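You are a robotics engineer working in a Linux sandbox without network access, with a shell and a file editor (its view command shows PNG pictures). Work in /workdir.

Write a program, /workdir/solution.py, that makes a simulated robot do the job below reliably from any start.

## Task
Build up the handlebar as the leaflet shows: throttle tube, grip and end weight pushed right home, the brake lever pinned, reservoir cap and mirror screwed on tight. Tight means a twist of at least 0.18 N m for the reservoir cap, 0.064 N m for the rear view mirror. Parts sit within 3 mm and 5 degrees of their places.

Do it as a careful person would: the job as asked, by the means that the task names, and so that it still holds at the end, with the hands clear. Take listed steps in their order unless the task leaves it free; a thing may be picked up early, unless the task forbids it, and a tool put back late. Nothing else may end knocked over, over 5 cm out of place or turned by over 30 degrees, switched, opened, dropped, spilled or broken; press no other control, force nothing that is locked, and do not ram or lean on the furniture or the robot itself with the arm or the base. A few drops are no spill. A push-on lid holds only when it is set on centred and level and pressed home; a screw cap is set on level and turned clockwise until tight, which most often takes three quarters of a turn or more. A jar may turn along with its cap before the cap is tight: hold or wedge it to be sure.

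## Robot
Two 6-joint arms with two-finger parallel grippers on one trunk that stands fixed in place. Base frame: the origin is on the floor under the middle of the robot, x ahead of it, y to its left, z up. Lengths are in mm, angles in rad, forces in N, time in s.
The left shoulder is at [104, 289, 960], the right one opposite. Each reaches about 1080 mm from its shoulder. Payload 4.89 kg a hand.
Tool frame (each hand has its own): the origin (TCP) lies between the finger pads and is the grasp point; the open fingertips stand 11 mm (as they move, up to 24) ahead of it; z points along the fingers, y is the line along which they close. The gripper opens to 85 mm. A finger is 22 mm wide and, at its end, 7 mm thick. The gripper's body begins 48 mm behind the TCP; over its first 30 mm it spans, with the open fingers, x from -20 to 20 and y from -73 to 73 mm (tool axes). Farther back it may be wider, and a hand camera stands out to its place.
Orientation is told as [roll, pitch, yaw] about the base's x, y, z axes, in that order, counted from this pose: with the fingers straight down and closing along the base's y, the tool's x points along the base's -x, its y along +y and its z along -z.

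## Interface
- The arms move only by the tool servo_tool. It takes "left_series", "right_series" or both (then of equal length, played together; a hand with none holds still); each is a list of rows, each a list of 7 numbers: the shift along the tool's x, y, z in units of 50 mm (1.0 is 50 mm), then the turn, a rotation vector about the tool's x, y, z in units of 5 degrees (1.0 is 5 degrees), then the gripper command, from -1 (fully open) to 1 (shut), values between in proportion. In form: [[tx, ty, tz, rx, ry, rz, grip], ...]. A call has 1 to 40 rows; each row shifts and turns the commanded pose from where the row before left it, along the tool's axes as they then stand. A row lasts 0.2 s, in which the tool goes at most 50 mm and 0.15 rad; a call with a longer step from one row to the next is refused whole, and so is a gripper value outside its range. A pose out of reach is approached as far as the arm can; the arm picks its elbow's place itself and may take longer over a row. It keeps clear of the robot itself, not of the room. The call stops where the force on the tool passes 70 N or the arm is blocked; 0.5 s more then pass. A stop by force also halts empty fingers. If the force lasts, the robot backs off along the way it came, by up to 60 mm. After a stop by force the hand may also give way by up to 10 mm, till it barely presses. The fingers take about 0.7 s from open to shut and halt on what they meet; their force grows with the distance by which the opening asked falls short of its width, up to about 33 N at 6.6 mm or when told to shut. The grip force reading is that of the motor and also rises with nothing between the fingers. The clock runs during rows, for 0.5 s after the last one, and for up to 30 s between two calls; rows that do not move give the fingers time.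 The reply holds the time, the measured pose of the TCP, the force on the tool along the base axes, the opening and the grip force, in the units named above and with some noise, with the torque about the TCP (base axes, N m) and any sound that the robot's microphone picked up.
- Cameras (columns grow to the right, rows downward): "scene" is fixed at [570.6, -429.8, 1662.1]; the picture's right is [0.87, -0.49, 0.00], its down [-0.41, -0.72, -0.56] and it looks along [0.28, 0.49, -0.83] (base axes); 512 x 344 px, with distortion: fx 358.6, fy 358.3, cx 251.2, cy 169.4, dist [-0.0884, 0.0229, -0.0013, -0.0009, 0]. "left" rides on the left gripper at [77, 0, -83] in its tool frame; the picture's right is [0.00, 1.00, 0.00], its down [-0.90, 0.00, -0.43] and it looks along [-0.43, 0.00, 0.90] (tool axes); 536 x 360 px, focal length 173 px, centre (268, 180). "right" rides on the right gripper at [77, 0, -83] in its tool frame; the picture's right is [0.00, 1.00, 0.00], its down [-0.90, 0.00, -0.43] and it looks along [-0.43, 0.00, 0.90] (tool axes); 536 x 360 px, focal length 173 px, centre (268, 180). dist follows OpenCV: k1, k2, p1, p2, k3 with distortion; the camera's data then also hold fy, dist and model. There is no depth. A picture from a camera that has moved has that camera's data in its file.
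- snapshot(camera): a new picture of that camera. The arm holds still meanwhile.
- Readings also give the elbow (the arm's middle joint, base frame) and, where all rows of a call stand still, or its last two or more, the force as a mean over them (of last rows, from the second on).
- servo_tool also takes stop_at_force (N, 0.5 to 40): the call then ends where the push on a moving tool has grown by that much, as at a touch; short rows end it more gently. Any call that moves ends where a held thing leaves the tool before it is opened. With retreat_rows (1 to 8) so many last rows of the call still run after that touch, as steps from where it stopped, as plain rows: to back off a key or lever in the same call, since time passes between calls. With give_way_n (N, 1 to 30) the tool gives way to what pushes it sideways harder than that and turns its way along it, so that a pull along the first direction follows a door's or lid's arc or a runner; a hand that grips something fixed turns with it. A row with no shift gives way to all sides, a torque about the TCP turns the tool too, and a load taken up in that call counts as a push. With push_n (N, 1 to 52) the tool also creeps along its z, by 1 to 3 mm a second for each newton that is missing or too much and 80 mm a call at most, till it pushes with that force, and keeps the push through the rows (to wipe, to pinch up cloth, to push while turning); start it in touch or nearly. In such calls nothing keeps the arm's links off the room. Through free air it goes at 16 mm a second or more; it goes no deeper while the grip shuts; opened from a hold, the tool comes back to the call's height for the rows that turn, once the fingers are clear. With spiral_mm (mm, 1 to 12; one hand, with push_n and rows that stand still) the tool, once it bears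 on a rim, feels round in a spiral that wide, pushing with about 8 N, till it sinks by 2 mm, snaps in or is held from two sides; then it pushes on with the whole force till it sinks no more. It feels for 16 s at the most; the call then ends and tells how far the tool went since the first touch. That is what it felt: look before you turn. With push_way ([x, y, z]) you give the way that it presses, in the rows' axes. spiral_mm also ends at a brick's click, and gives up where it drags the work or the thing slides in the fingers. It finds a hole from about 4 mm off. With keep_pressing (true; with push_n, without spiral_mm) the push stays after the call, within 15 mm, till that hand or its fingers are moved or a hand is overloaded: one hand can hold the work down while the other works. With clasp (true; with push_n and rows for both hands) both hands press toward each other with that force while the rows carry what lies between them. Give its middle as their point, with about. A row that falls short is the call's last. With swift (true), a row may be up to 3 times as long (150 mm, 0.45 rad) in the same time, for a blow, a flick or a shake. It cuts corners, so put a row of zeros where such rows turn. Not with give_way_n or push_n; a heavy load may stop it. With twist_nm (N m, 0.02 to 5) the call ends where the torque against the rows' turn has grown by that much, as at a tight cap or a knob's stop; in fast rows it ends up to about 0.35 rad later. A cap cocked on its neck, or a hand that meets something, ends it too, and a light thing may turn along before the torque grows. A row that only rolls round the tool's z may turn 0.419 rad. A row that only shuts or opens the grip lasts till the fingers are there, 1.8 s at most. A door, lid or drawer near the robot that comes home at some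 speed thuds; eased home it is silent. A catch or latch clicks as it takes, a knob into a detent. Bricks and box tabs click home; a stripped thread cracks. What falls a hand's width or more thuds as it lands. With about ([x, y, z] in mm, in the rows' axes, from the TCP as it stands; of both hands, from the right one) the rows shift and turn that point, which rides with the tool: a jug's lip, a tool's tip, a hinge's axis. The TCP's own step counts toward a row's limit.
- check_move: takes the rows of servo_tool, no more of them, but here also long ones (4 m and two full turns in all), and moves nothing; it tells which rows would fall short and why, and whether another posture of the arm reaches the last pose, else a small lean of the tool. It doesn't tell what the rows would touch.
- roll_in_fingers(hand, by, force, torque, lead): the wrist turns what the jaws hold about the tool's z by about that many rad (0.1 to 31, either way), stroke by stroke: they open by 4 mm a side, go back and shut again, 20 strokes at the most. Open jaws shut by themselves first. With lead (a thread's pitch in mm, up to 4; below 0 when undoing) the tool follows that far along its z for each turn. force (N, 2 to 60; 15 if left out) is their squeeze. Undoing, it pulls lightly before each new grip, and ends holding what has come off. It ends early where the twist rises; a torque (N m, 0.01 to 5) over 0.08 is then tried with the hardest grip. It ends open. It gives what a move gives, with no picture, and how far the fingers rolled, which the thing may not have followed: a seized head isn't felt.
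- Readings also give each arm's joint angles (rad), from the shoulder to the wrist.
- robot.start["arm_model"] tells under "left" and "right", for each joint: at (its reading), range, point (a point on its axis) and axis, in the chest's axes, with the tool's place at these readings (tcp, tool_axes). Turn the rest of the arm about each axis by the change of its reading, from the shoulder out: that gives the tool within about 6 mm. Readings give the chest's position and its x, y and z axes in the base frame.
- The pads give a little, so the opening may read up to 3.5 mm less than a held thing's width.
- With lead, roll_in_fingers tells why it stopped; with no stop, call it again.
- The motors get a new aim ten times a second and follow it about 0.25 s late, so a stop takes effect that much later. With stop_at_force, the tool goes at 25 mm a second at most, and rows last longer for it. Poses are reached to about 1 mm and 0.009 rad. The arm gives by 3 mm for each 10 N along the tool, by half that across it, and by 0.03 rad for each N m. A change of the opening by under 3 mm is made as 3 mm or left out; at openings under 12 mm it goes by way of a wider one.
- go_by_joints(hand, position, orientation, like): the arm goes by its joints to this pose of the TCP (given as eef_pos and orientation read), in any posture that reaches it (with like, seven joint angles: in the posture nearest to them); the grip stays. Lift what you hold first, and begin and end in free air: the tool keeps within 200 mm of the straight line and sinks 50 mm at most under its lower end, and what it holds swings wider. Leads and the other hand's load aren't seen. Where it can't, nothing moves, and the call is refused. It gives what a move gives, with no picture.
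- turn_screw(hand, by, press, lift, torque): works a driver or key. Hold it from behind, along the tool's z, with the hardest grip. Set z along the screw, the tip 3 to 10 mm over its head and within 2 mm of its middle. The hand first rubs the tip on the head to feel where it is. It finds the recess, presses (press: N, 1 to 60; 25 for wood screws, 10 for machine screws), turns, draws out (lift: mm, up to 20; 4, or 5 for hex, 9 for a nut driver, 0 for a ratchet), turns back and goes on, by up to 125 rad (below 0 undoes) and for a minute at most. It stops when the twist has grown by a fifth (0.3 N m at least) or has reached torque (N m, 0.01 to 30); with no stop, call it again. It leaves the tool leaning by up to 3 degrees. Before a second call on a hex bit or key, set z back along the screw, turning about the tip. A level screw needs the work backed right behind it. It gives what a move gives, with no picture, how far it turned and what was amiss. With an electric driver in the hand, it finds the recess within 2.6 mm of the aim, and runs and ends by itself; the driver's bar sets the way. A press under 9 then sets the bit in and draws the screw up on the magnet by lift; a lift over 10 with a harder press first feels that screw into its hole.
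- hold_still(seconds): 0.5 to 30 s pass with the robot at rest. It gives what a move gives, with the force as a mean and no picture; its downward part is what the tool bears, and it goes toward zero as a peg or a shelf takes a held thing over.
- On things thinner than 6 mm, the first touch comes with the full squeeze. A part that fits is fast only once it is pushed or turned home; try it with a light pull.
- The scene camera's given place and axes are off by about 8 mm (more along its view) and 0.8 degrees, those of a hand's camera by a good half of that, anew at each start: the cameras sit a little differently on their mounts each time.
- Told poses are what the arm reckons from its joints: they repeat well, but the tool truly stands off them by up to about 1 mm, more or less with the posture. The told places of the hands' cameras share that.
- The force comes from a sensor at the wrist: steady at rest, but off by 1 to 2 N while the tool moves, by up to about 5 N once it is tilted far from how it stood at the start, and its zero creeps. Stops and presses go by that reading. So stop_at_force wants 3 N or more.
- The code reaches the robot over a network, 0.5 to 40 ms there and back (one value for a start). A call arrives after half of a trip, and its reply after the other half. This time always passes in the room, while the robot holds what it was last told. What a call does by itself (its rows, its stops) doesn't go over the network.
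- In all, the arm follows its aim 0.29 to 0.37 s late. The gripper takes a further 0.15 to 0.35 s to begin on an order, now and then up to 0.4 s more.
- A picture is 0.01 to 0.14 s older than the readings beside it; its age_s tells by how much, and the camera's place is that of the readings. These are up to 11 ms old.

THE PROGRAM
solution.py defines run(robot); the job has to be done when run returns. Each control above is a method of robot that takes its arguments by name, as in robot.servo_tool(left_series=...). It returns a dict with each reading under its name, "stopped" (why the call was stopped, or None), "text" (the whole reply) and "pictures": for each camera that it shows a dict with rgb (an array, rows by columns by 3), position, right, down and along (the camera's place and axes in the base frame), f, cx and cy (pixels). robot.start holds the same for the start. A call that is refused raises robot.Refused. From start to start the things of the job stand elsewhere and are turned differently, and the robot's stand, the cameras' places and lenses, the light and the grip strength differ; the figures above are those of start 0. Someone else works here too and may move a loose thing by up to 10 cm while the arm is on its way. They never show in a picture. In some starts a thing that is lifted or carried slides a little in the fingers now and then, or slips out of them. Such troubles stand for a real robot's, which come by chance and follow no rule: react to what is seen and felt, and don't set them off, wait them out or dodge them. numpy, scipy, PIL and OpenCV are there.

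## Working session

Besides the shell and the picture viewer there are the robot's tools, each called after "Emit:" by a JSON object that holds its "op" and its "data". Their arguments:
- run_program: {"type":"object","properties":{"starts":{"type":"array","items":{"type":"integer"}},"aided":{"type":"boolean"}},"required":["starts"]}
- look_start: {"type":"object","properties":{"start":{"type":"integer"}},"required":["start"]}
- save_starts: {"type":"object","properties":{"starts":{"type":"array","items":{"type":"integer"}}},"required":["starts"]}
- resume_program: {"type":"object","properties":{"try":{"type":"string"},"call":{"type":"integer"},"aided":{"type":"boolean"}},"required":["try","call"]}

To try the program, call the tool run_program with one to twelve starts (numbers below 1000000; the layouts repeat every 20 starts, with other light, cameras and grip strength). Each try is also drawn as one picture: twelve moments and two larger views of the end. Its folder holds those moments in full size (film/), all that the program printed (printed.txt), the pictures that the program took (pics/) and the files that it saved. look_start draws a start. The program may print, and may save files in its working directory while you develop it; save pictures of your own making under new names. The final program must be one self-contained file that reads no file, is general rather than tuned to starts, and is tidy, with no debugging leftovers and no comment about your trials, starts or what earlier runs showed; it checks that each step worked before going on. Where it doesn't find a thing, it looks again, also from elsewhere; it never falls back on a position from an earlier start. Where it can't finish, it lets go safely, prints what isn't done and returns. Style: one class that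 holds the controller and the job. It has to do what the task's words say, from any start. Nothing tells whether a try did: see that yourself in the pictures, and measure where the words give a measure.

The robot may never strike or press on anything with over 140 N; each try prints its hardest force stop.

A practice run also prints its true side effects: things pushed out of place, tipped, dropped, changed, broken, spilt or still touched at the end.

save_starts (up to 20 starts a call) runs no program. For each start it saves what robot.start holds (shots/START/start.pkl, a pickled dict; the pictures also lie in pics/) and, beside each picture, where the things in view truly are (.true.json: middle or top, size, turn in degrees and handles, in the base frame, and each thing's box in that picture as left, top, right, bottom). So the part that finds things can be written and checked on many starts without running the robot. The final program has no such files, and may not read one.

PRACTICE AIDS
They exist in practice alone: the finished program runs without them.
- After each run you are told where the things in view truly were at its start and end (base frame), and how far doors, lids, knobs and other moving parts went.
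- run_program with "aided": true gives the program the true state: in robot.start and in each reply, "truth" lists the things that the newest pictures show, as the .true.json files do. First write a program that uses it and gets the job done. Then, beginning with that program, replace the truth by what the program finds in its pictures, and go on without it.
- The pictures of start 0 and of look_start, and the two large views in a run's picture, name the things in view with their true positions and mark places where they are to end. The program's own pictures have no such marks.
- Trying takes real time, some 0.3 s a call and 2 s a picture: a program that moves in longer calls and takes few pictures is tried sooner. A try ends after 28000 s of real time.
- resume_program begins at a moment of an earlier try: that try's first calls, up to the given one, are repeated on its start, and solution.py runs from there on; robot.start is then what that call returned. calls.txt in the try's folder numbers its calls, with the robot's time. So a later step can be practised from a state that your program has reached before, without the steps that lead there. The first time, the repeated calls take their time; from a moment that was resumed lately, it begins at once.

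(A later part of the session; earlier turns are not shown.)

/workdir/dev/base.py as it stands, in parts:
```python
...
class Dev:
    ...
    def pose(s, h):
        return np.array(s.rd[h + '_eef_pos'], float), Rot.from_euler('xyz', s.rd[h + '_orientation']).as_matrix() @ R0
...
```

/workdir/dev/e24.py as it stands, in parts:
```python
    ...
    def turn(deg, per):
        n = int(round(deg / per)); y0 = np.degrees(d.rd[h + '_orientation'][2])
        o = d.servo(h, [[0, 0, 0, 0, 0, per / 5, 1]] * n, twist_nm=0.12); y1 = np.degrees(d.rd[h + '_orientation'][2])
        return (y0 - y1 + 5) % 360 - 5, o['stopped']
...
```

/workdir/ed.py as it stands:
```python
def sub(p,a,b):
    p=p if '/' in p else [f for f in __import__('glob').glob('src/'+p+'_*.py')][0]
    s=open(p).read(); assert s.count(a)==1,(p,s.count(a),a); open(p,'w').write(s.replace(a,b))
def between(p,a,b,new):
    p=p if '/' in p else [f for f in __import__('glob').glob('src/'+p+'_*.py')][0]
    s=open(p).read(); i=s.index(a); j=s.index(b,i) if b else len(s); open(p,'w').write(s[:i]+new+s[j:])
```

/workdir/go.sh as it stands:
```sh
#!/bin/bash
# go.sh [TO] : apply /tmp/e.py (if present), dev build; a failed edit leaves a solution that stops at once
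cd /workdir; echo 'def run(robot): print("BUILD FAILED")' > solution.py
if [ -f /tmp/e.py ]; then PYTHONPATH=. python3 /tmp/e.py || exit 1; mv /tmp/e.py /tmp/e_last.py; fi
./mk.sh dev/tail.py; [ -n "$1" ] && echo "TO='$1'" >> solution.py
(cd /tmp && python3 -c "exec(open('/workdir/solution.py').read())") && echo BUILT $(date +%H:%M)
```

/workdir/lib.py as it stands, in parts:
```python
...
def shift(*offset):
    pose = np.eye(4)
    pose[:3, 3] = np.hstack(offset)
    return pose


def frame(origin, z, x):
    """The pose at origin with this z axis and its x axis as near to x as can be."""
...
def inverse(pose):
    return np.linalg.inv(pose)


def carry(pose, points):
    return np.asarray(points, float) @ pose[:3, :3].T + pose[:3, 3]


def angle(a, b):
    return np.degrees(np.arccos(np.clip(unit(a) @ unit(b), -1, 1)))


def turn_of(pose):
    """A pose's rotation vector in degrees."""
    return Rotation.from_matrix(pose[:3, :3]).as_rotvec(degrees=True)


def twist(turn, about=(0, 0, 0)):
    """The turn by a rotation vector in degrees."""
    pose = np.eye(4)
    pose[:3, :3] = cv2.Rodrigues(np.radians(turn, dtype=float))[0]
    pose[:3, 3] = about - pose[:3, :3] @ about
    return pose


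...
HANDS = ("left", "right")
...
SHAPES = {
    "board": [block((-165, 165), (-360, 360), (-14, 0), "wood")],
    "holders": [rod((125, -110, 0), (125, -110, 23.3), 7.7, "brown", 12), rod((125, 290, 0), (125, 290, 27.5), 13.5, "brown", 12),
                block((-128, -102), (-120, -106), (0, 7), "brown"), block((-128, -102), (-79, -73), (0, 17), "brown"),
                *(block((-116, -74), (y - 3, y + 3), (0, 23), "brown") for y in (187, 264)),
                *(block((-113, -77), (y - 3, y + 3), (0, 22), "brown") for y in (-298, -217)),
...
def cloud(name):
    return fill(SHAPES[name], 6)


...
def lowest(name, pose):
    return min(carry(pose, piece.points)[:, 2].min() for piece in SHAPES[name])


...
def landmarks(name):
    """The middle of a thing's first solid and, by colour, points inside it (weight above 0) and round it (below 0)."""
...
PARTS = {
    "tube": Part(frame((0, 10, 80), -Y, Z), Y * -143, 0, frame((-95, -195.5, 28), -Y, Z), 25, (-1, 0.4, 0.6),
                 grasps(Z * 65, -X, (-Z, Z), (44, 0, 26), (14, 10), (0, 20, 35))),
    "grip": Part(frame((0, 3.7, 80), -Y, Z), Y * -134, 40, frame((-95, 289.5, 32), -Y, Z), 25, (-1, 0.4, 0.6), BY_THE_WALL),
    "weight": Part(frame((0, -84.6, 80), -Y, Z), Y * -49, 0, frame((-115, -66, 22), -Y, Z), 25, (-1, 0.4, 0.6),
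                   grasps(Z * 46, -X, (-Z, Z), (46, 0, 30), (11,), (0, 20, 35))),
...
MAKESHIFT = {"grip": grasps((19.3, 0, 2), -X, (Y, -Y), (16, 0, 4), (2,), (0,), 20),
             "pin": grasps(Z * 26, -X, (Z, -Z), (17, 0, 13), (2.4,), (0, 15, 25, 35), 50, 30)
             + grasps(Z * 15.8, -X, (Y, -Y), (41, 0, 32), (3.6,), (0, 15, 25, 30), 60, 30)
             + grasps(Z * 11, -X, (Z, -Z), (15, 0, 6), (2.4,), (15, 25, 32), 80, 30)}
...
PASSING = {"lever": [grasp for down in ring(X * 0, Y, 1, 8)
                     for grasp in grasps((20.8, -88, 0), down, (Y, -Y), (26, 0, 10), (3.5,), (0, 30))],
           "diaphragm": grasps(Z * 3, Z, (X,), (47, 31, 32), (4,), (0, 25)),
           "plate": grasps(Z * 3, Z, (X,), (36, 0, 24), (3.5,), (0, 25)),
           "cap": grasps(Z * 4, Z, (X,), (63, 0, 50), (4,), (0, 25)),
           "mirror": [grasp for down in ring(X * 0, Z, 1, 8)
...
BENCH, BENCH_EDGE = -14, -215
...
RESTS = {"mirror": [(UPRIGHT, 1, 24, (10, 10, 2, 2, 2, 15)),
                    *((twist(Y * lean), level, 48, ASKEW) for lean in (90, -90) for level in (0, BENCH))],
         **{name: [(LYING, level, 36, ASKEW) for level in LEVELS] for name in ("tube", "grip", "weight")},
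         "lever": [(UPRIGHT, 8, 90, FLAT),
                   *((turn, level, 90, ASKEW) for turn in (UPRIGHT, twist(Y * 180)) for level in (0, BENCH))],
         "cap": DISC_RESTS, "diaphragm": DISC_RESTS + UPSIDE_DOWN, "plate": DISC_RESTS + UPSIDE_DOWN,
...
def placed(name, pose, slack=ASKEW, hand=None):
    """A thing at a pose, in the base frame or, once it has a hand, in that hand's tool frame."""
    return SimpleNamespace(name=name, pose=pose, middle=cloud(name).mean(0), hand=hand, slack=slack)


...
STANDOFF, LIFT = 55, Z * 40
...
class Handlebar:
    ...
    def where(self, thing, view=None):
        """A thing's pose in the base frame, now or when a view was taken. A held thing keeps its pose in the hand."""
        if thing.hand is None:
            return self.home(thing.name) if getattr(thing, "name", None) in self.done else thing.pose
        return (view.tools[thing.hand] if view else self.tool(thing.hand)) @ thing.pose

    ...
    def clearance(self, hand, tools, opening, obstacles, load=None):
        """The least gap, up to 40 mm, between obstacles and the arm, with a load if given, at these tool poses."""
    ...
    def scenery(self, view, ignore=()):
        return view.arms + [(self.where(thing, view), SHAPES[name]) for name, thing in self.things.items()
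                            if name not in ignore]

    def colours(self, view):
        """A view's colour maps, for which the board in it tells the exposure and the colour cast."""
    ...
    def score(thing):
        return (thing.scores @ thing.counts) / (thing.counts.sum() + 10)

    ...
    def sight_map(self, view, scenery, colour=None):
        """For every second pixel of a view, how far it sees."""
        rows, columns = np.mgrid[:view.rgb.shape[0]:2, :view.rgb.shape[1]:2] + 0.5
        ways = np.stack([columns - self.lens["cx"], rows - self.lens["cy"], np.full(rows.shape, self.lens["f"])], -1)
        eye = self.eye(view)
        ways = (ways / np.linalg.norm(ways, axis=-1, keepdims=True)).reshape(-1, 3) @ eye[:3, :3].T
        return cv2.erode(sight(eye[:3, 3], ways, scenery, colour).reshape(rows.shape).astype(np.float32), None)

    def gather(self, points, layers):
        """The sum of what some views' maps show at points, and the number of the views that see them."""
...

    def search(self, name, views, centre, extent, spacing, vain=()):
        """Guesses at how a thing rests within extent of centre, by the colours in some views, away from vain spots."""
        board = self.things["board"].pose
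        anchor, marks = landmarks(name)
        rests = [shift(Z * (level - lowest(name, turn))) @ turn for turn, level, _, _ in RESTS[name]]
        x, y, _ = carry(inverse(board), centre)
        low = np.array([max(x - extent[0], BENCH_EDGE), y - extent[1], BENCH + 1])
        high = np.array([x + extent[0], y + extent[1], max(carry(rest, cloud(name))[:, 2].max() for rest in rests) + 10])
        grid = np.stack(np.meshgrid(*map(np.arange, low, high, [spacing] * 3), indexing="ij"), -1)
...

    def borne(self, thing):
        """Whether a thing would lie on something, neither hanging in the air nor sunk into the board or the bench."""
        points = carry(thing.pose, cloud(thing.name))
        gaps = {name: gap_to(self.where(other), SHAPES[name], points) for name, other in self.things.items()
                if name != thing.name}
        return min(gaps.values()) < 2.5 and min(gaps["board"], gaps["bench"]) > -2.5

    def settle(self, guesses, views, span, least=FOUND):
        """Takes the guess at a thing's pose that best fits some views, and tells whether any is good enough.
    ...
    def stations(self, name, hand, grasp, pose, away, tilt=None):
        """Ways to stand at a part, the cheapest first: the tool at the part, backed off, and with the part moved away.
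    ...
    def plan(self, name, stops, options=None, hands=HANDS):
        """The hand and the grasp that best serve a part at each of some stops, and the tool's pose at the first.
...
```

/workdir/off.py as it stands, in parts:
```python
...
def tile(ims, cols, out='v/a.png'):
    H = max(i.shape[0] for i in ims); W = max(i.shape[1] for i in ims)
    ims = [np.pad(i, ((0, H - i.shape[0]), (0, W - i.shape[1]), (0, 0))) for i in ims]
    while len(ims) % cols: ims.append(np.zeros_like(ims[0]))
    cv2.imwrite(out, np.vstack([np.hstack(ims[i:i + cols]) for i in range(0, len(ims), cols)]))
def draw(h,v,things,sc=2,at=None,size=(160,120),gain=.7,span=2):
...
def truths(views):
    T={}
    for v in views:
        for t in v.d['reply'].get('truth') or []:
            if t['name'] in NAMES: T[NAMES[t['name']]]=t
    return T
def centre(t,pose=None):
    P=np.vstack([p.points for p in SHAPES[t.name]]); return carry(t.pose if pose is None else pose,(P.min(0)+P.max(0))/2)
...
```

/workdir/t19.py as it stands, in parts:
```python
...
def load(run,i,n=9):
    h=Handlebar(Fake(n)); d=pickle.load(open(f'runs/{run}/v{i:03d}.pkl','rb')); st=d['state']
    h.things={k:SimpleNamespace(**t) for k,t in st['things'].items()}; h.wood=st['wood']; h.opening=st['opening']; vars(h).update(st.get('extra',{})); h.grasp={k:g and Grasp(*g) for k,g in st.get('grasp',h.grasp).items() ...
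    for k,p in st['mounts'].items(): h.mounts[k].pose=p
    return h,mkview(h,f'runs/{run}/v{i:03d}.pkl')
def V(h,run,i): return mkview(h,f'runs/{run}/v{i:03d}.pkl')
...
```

View /workdir/v/a.png

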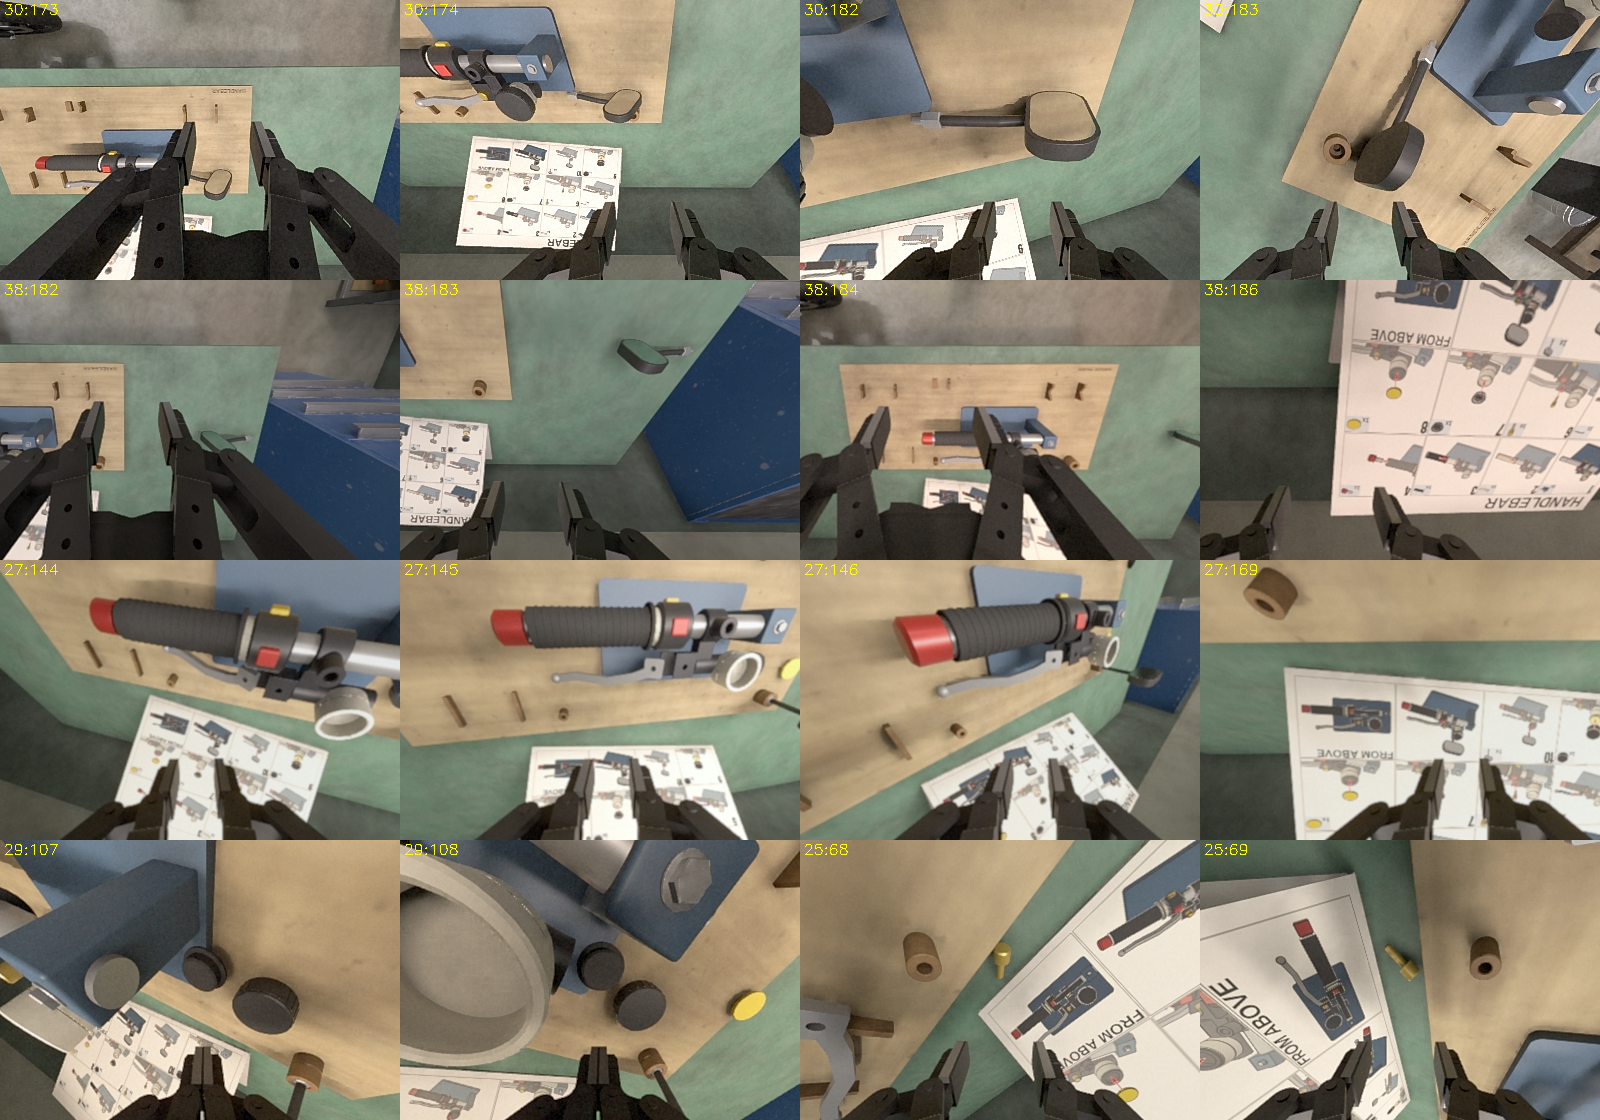

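```bash
cd /workdir && cat > t44.py <<'EOF'
exec(open('t19.py').read())
run,i,name=sys.argv[1],int(sys.argv[2]),sys.argv[3]
h,v=load(run,i); th=h.things[name]; B=h.things['board'].pose
print('at',carry(inverse(B),centre(th)),th.pose[:3,2],'leaflet',(inverse(B)@h.things['leaflet'].pose)[:3,3],turn_of(h.things['leaflet'].pose))
for tag,opts in (('own',PARTS[name].grasps),('make',MAKESHIFT.get(name,[])),('pass',PASSING.get(name,[]))):
  for hand in HANDS:
    for gi,g in enumerate(opts):
        st=h.stations(name,hand,g,th.pose,LIFT); best=None
        for cost,(tool,backed,away) in st[:14]:
            gaps={k:round(h.clearance(hand,[tool],g.opening,[(h.where(t),SHAPES[k])]),1) for k,t in h.things.items() if k!=name}
            if best is None or min(gaps.values())>best[0]: best=(min(gaps.values()),cost,tool,gaps)
        if best and best[0]>float(sys.argv[4]): print(tag,hand[0],gi,len(st),round(best[1]),best[2][:3,2].round(1),{k:float(v) for k,v in best[3].items() if v<2})
print('plan',h.plan(name,[(th.pose,LIFT)],PARTS[name].grasps+MAKESHIFT.get(name,[])))
EOF
timeout 250 python3 t44.py 066_start25 71 pin -4; timeout 250 python3 t44.py 066_start29 110 diaphragm -9
```

```text
at [183.94 -97.21  -7.85] [-0.68  0.69  0.24] leaflet [318.21  49.18 -15.36] [ 0.25  0.74 -4.04]
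make r 0 8 34 [ 0.4 -0.2 -0.9] {'board': -3.3}
make r 1 7 56 [ 0.2 -0.  -1. ] {'board': -3.0}
make r 2 6 17 [ 0.3  0.2 -0.9] {'board': -3.5, 'bench': 1.1}
make r 11 6 22 [ 0.3  0.2 -0.9] {'board': -3.5, 'bench': 1.1}
make r 12 7 61 [ 0.2 -0.  -1. ] {'board': -3.0}
make r 13 8 39 [ 0.4 -0.2 -0.9] {'board': -3.3}
make r 28 8 51 [ 0.3 -0.1 -0.9] {'bench': -0.9}
make r 29 6 18 [ 0.4  0.1 -0.9] {'bench': -2.8}
make r 30 6 31 [ 0.3  0.2 -0.9] {'bench': -2.3}
make r 37 6 36 [ 0.3  0.2 -0.9] {'bench': -2.3}
make r 38 6 23 [ 0.4  0.1 -0.9] {'bench': -2.8}
make r 39 8 56 [ 0.3 -0.1 -0.9] {'bench': -0.9}
plan None
at [ 46.65 170.36  16.59] [ 0.  0. -1.] leaflet [340.01  49.33 -11.01] [ 0.02  0.28 10.53]
pass l 0 25 21 [ 0.1 -0.4 -0.9] {'jig': -4.8}
pass l 1 34 5 [ 0.  0. -1.] {'jig': 1.8}
pass l 2 24 22 [-0.1 -0.4 -0.9] {'jig': -2.0, 'mirror': -2.8}
plan None
```

```bash
cd /workdir && cat > /tmp/e.py <<'EOF'
from ed import *
between('e', '    def search(self, name, views', '    def borne(self', '''    def likeness(self, name, views, centre, extent, top, spacing):
        """A grid round centre in the board's frame, and a function that tells how much points in it look like a colour.

        What is seen against the leaflet's drawings or against the floor tells nothing.
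        """
        board = self.things["board"].pose
        x, y, _ = carry(inverse(board), centre)
        low, high = np.array([max(x - extent[0], BENCH_EDGE), y - extent[1], BENCH + 1]), (x + extent[0], y + extent[1], top)
        grid = np.stack(np.meshgrid(*map(np.arange, low, high, [spacing] * 3), indexing="ij"), -1)
        volumes = {}
        for colour in landmarks(name)[1]:
            leaflet = [(self.things["leaflet"].pose, [piece._replace(colour=colour) for piece in SHAPES["leaflet"]])]
            sights = [self.sight_map(view, self.scenery(view, [name]) + leaflet, colour) for view in views]
            layers = [(view, self.colours(view)[colour], far * (far < 3000)) for view, far in zip(views, sights)]
            total, seen = self.gather(carry(board, grid), layers)
            volumes[colour] = (total + 0.1) / (seen + 0.5)

        def evidence(points, colour):
            cells = np.moveaxis(((points - low) / spacing + 0.5).astype(int), -1, 0)
            return volumes[colour].flat[np.ravel_multi_index(cells, grid.shape[:3], mode="clip")]

        return grid, evidence

    def search(self, name, views, centre, extent, spacing, vain=()):
        """Guesses at how a thing rests within extent of centre, by the colours in some views, away from vain spots."""
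        board, (anchor, marks) = self.things["board"].pose, landmarks(name)
        rests = [shift(Z * (level - lowest(name, turn))) @ turn for turn, level, _, _ in RESTS[name]]
        top = max(carry(rest, cloud(name))[:, 2].max() for rest in rests) + 10
        grid, evidence = self.likeness(name, views, centre, extent, top, spacing)
        guesses = []
        for rest, (_, _, yaws, slack) in zip(rests, RESTS[name]):
            spots = grid[:, :, 0].reshape(-1, 3) * (1, 1, 0) + Z * carry(rest, anchor)[2]
            for spot in vain:
                spots = spots[np.linalg.norm((carry(board, spots) - spot)[:, :2], axis=1) > 30]
            spots = spots[np.argsort(-evidence(spots, SHAPES[name][0].colour))[:800]]
            poses = [twist(Z * yaw) @ shift(-carry(rest, anchor)) @ rest for yaw in np.arange(yaws) * 360 / yaws]
            chances = np.array([sum(evidence(spots[:, None] + carry(pose, rows[:, :3]), colour) @ rows[:, 3]
                                    for colour, rows in marks.items()) for pose in poses])
            for _ in range(3):
                yaw, spot = np.unravel_index(chances.argmax(), chances.shape)
                guesses.append((chances.max(), placed(name, board @ shift(spots[spot]) @ poses[yaw], slack)))
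                alike = np.cos((np.arange(yaws) - yaw) * 2 * np.pi / yaws) > 0.7
                chances[np.ix_(alike, np.linalg.norm(spots - spots[spot], axis=1) < 20)] = 0
        best = max(chance for chance, _ in guesses)
        return [thing for chance, thing in guesses if chance > max(0.6 * best, 0.1)]

    def tumble(self, name, views, centre, extent, spacing):
        """Guesses at a thing that lies anyhow within extent of centre: random poses that climb to a better likeness."""
        marks, middle, random = landmarks(name)[1], cloud(name).mean(0), np.random.default_rng(0)
        grid, evidence = self.likeness(name, views, centre, extent, 135, spacing)

        def chances(axes, spots):
            return sum(evidence(spots[..., None, :] + (rows[:, :3] - middle) @ axes.swapaxes(-1, -2), colour) @ rows[:, 3]
                       for colour, rows in marks.items())

        colour, spots = SHAPES[name][0].colour, grid.reshape(-1, 3)
        spots = random.choice(spots[np.argsort(-evidence(spots, colour))[:len(cloud(name)) * 8]], 30000)
        inside = random.choice(marks[colour][marks[colour][:, 3] > 0, :3], len(spots)) - middle
        axes = Rotation.from_quat(random.normal(size=(len(spots), 4))).as_matrix()
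        spots -= np.einsum("nij,nj->ni", axes, inside)
        best = np.argsort(-chances(axes, spots))[:60]
        for size in np.geomspace(14, 1.5, 24):
            steps = random.normal(0, size, (60, 40, 6)) * (np.arange(40) > 0)[:, None]
            turned_by = Rotation.from_rotvec(steps[..., :3].reshape(-1, 3), degrees=True).as_matrix().reshape(60, 40, 3, 3)
            axes, spots = turned_by @ axes[best][:, None], spots[best][:, None] + steps[..., 3:] / 2
            found = chances(axes, spots)
            best = np.arange(60), found.argmax(1)
        poses = [frame(spot, turn[:, 2], turn[:, 0]) @ shift(-middle) for turn, spot in zip(axes[best], spots[best])]
        poses = [poses[index] for index in np.argsort(-found[best]) if name != "cap" or poses[index][2, 2] > -0.2]
        return [placed(name, self.things["board"].pose @ pose) for pose in poses[:20]]

''')
EOF
./go.sh; cat > t45.py <<'EOF'
exec(open('t19.py').read())
ims=[]
for a in sys.argv[1:]:
    name,run,l=a.split(':'); ids=list(map(int,l.split(','))); h,_=load(run,ids[-1]); views=[V(h,run,i) for i in ids]; h.things.pop(name,None)
    T=truths(views).get(name); c=np.array(T['centre']); far=len(ids)!=3; B=h.things['board'].pose
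    ext=60+np.ptp(cloud(name),axis=0).max(); args=(B[:3,3],(300,760),5) if far else (c+(10,10,0),(ext,ext),3)
    for f in (h.search,h.tumble):
        t0=time.time(); g=f(name,views,*args); t1=time.time()
        if not h.settle(g,views,5,0): print('none'); continue
        t=h.things[name]; print(name,run[-2:],f.__name__,len(g),f'{h.score(t):.2f}',(centre(t)-c).round(),round(angle(t.pose[:3,2],Z)),T['tilt'],f'{t1-t0:.1f} {time.time()-t1:.1f}s')
        ims.append(draw(h,views[1],[t],sc=2,at=c,size=(200,140))); h.things.pop(name)
tile(ims,4)
EOF
timeout 500 python3 t45.py mirror:066_start30:182,183,184 mirror:066_start30:173,174,175,176 mirror:066_start38:182,183,184,185 lever:066_start27:144,145,146 diaphragm:066_start29:107,108,109 pin:066_start25:68,69,70
```

```text
BUILT 06:43
mirror 30 search 10 0.17 [ -3.  -5. -18.] 88 68 3.9 0.6s
mirror 30 tumble 20 0.24 [  47. -156.   78.] 80 68 2.7 0.8s
mirror 30 search 13 0.18 [-298.   46.  -18.] 94 68 3.8 0.5s
mirror 30 tumble 20 0.34 [-19. -32.  16.] 149 68 2.8 0.9s
mirror 38 search 15 0.32 [201.  58.  63.] 3 73 4.0 0.7s
mirror 38 tumble 20 0.35 [  4. -71.  -7.] 16 73 3.1 1.0s
lever 27 search 9 0.23 [ 23.  -9. -26.] 0 28 3.2 0.4s
lever 27 tumble 20 0.47 [ 8.  4. -9.] 89 28 2.0 0.8s
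diaphragm 29 search 14 0.66 [-1.  1. -0.] 180 180 1.0 0.5s
diaphragm 29 tumble 20 0.66 [-1.  0.  0.] 176 180 1.3 0.6s
pin 25 search 5 0.60 [ 0. -1.  1.] 87 80 1.0 0.2s
pin 25 tumble 20 0.69 [ 0. -0.  0.] 76 80 1.3 0.5s
```

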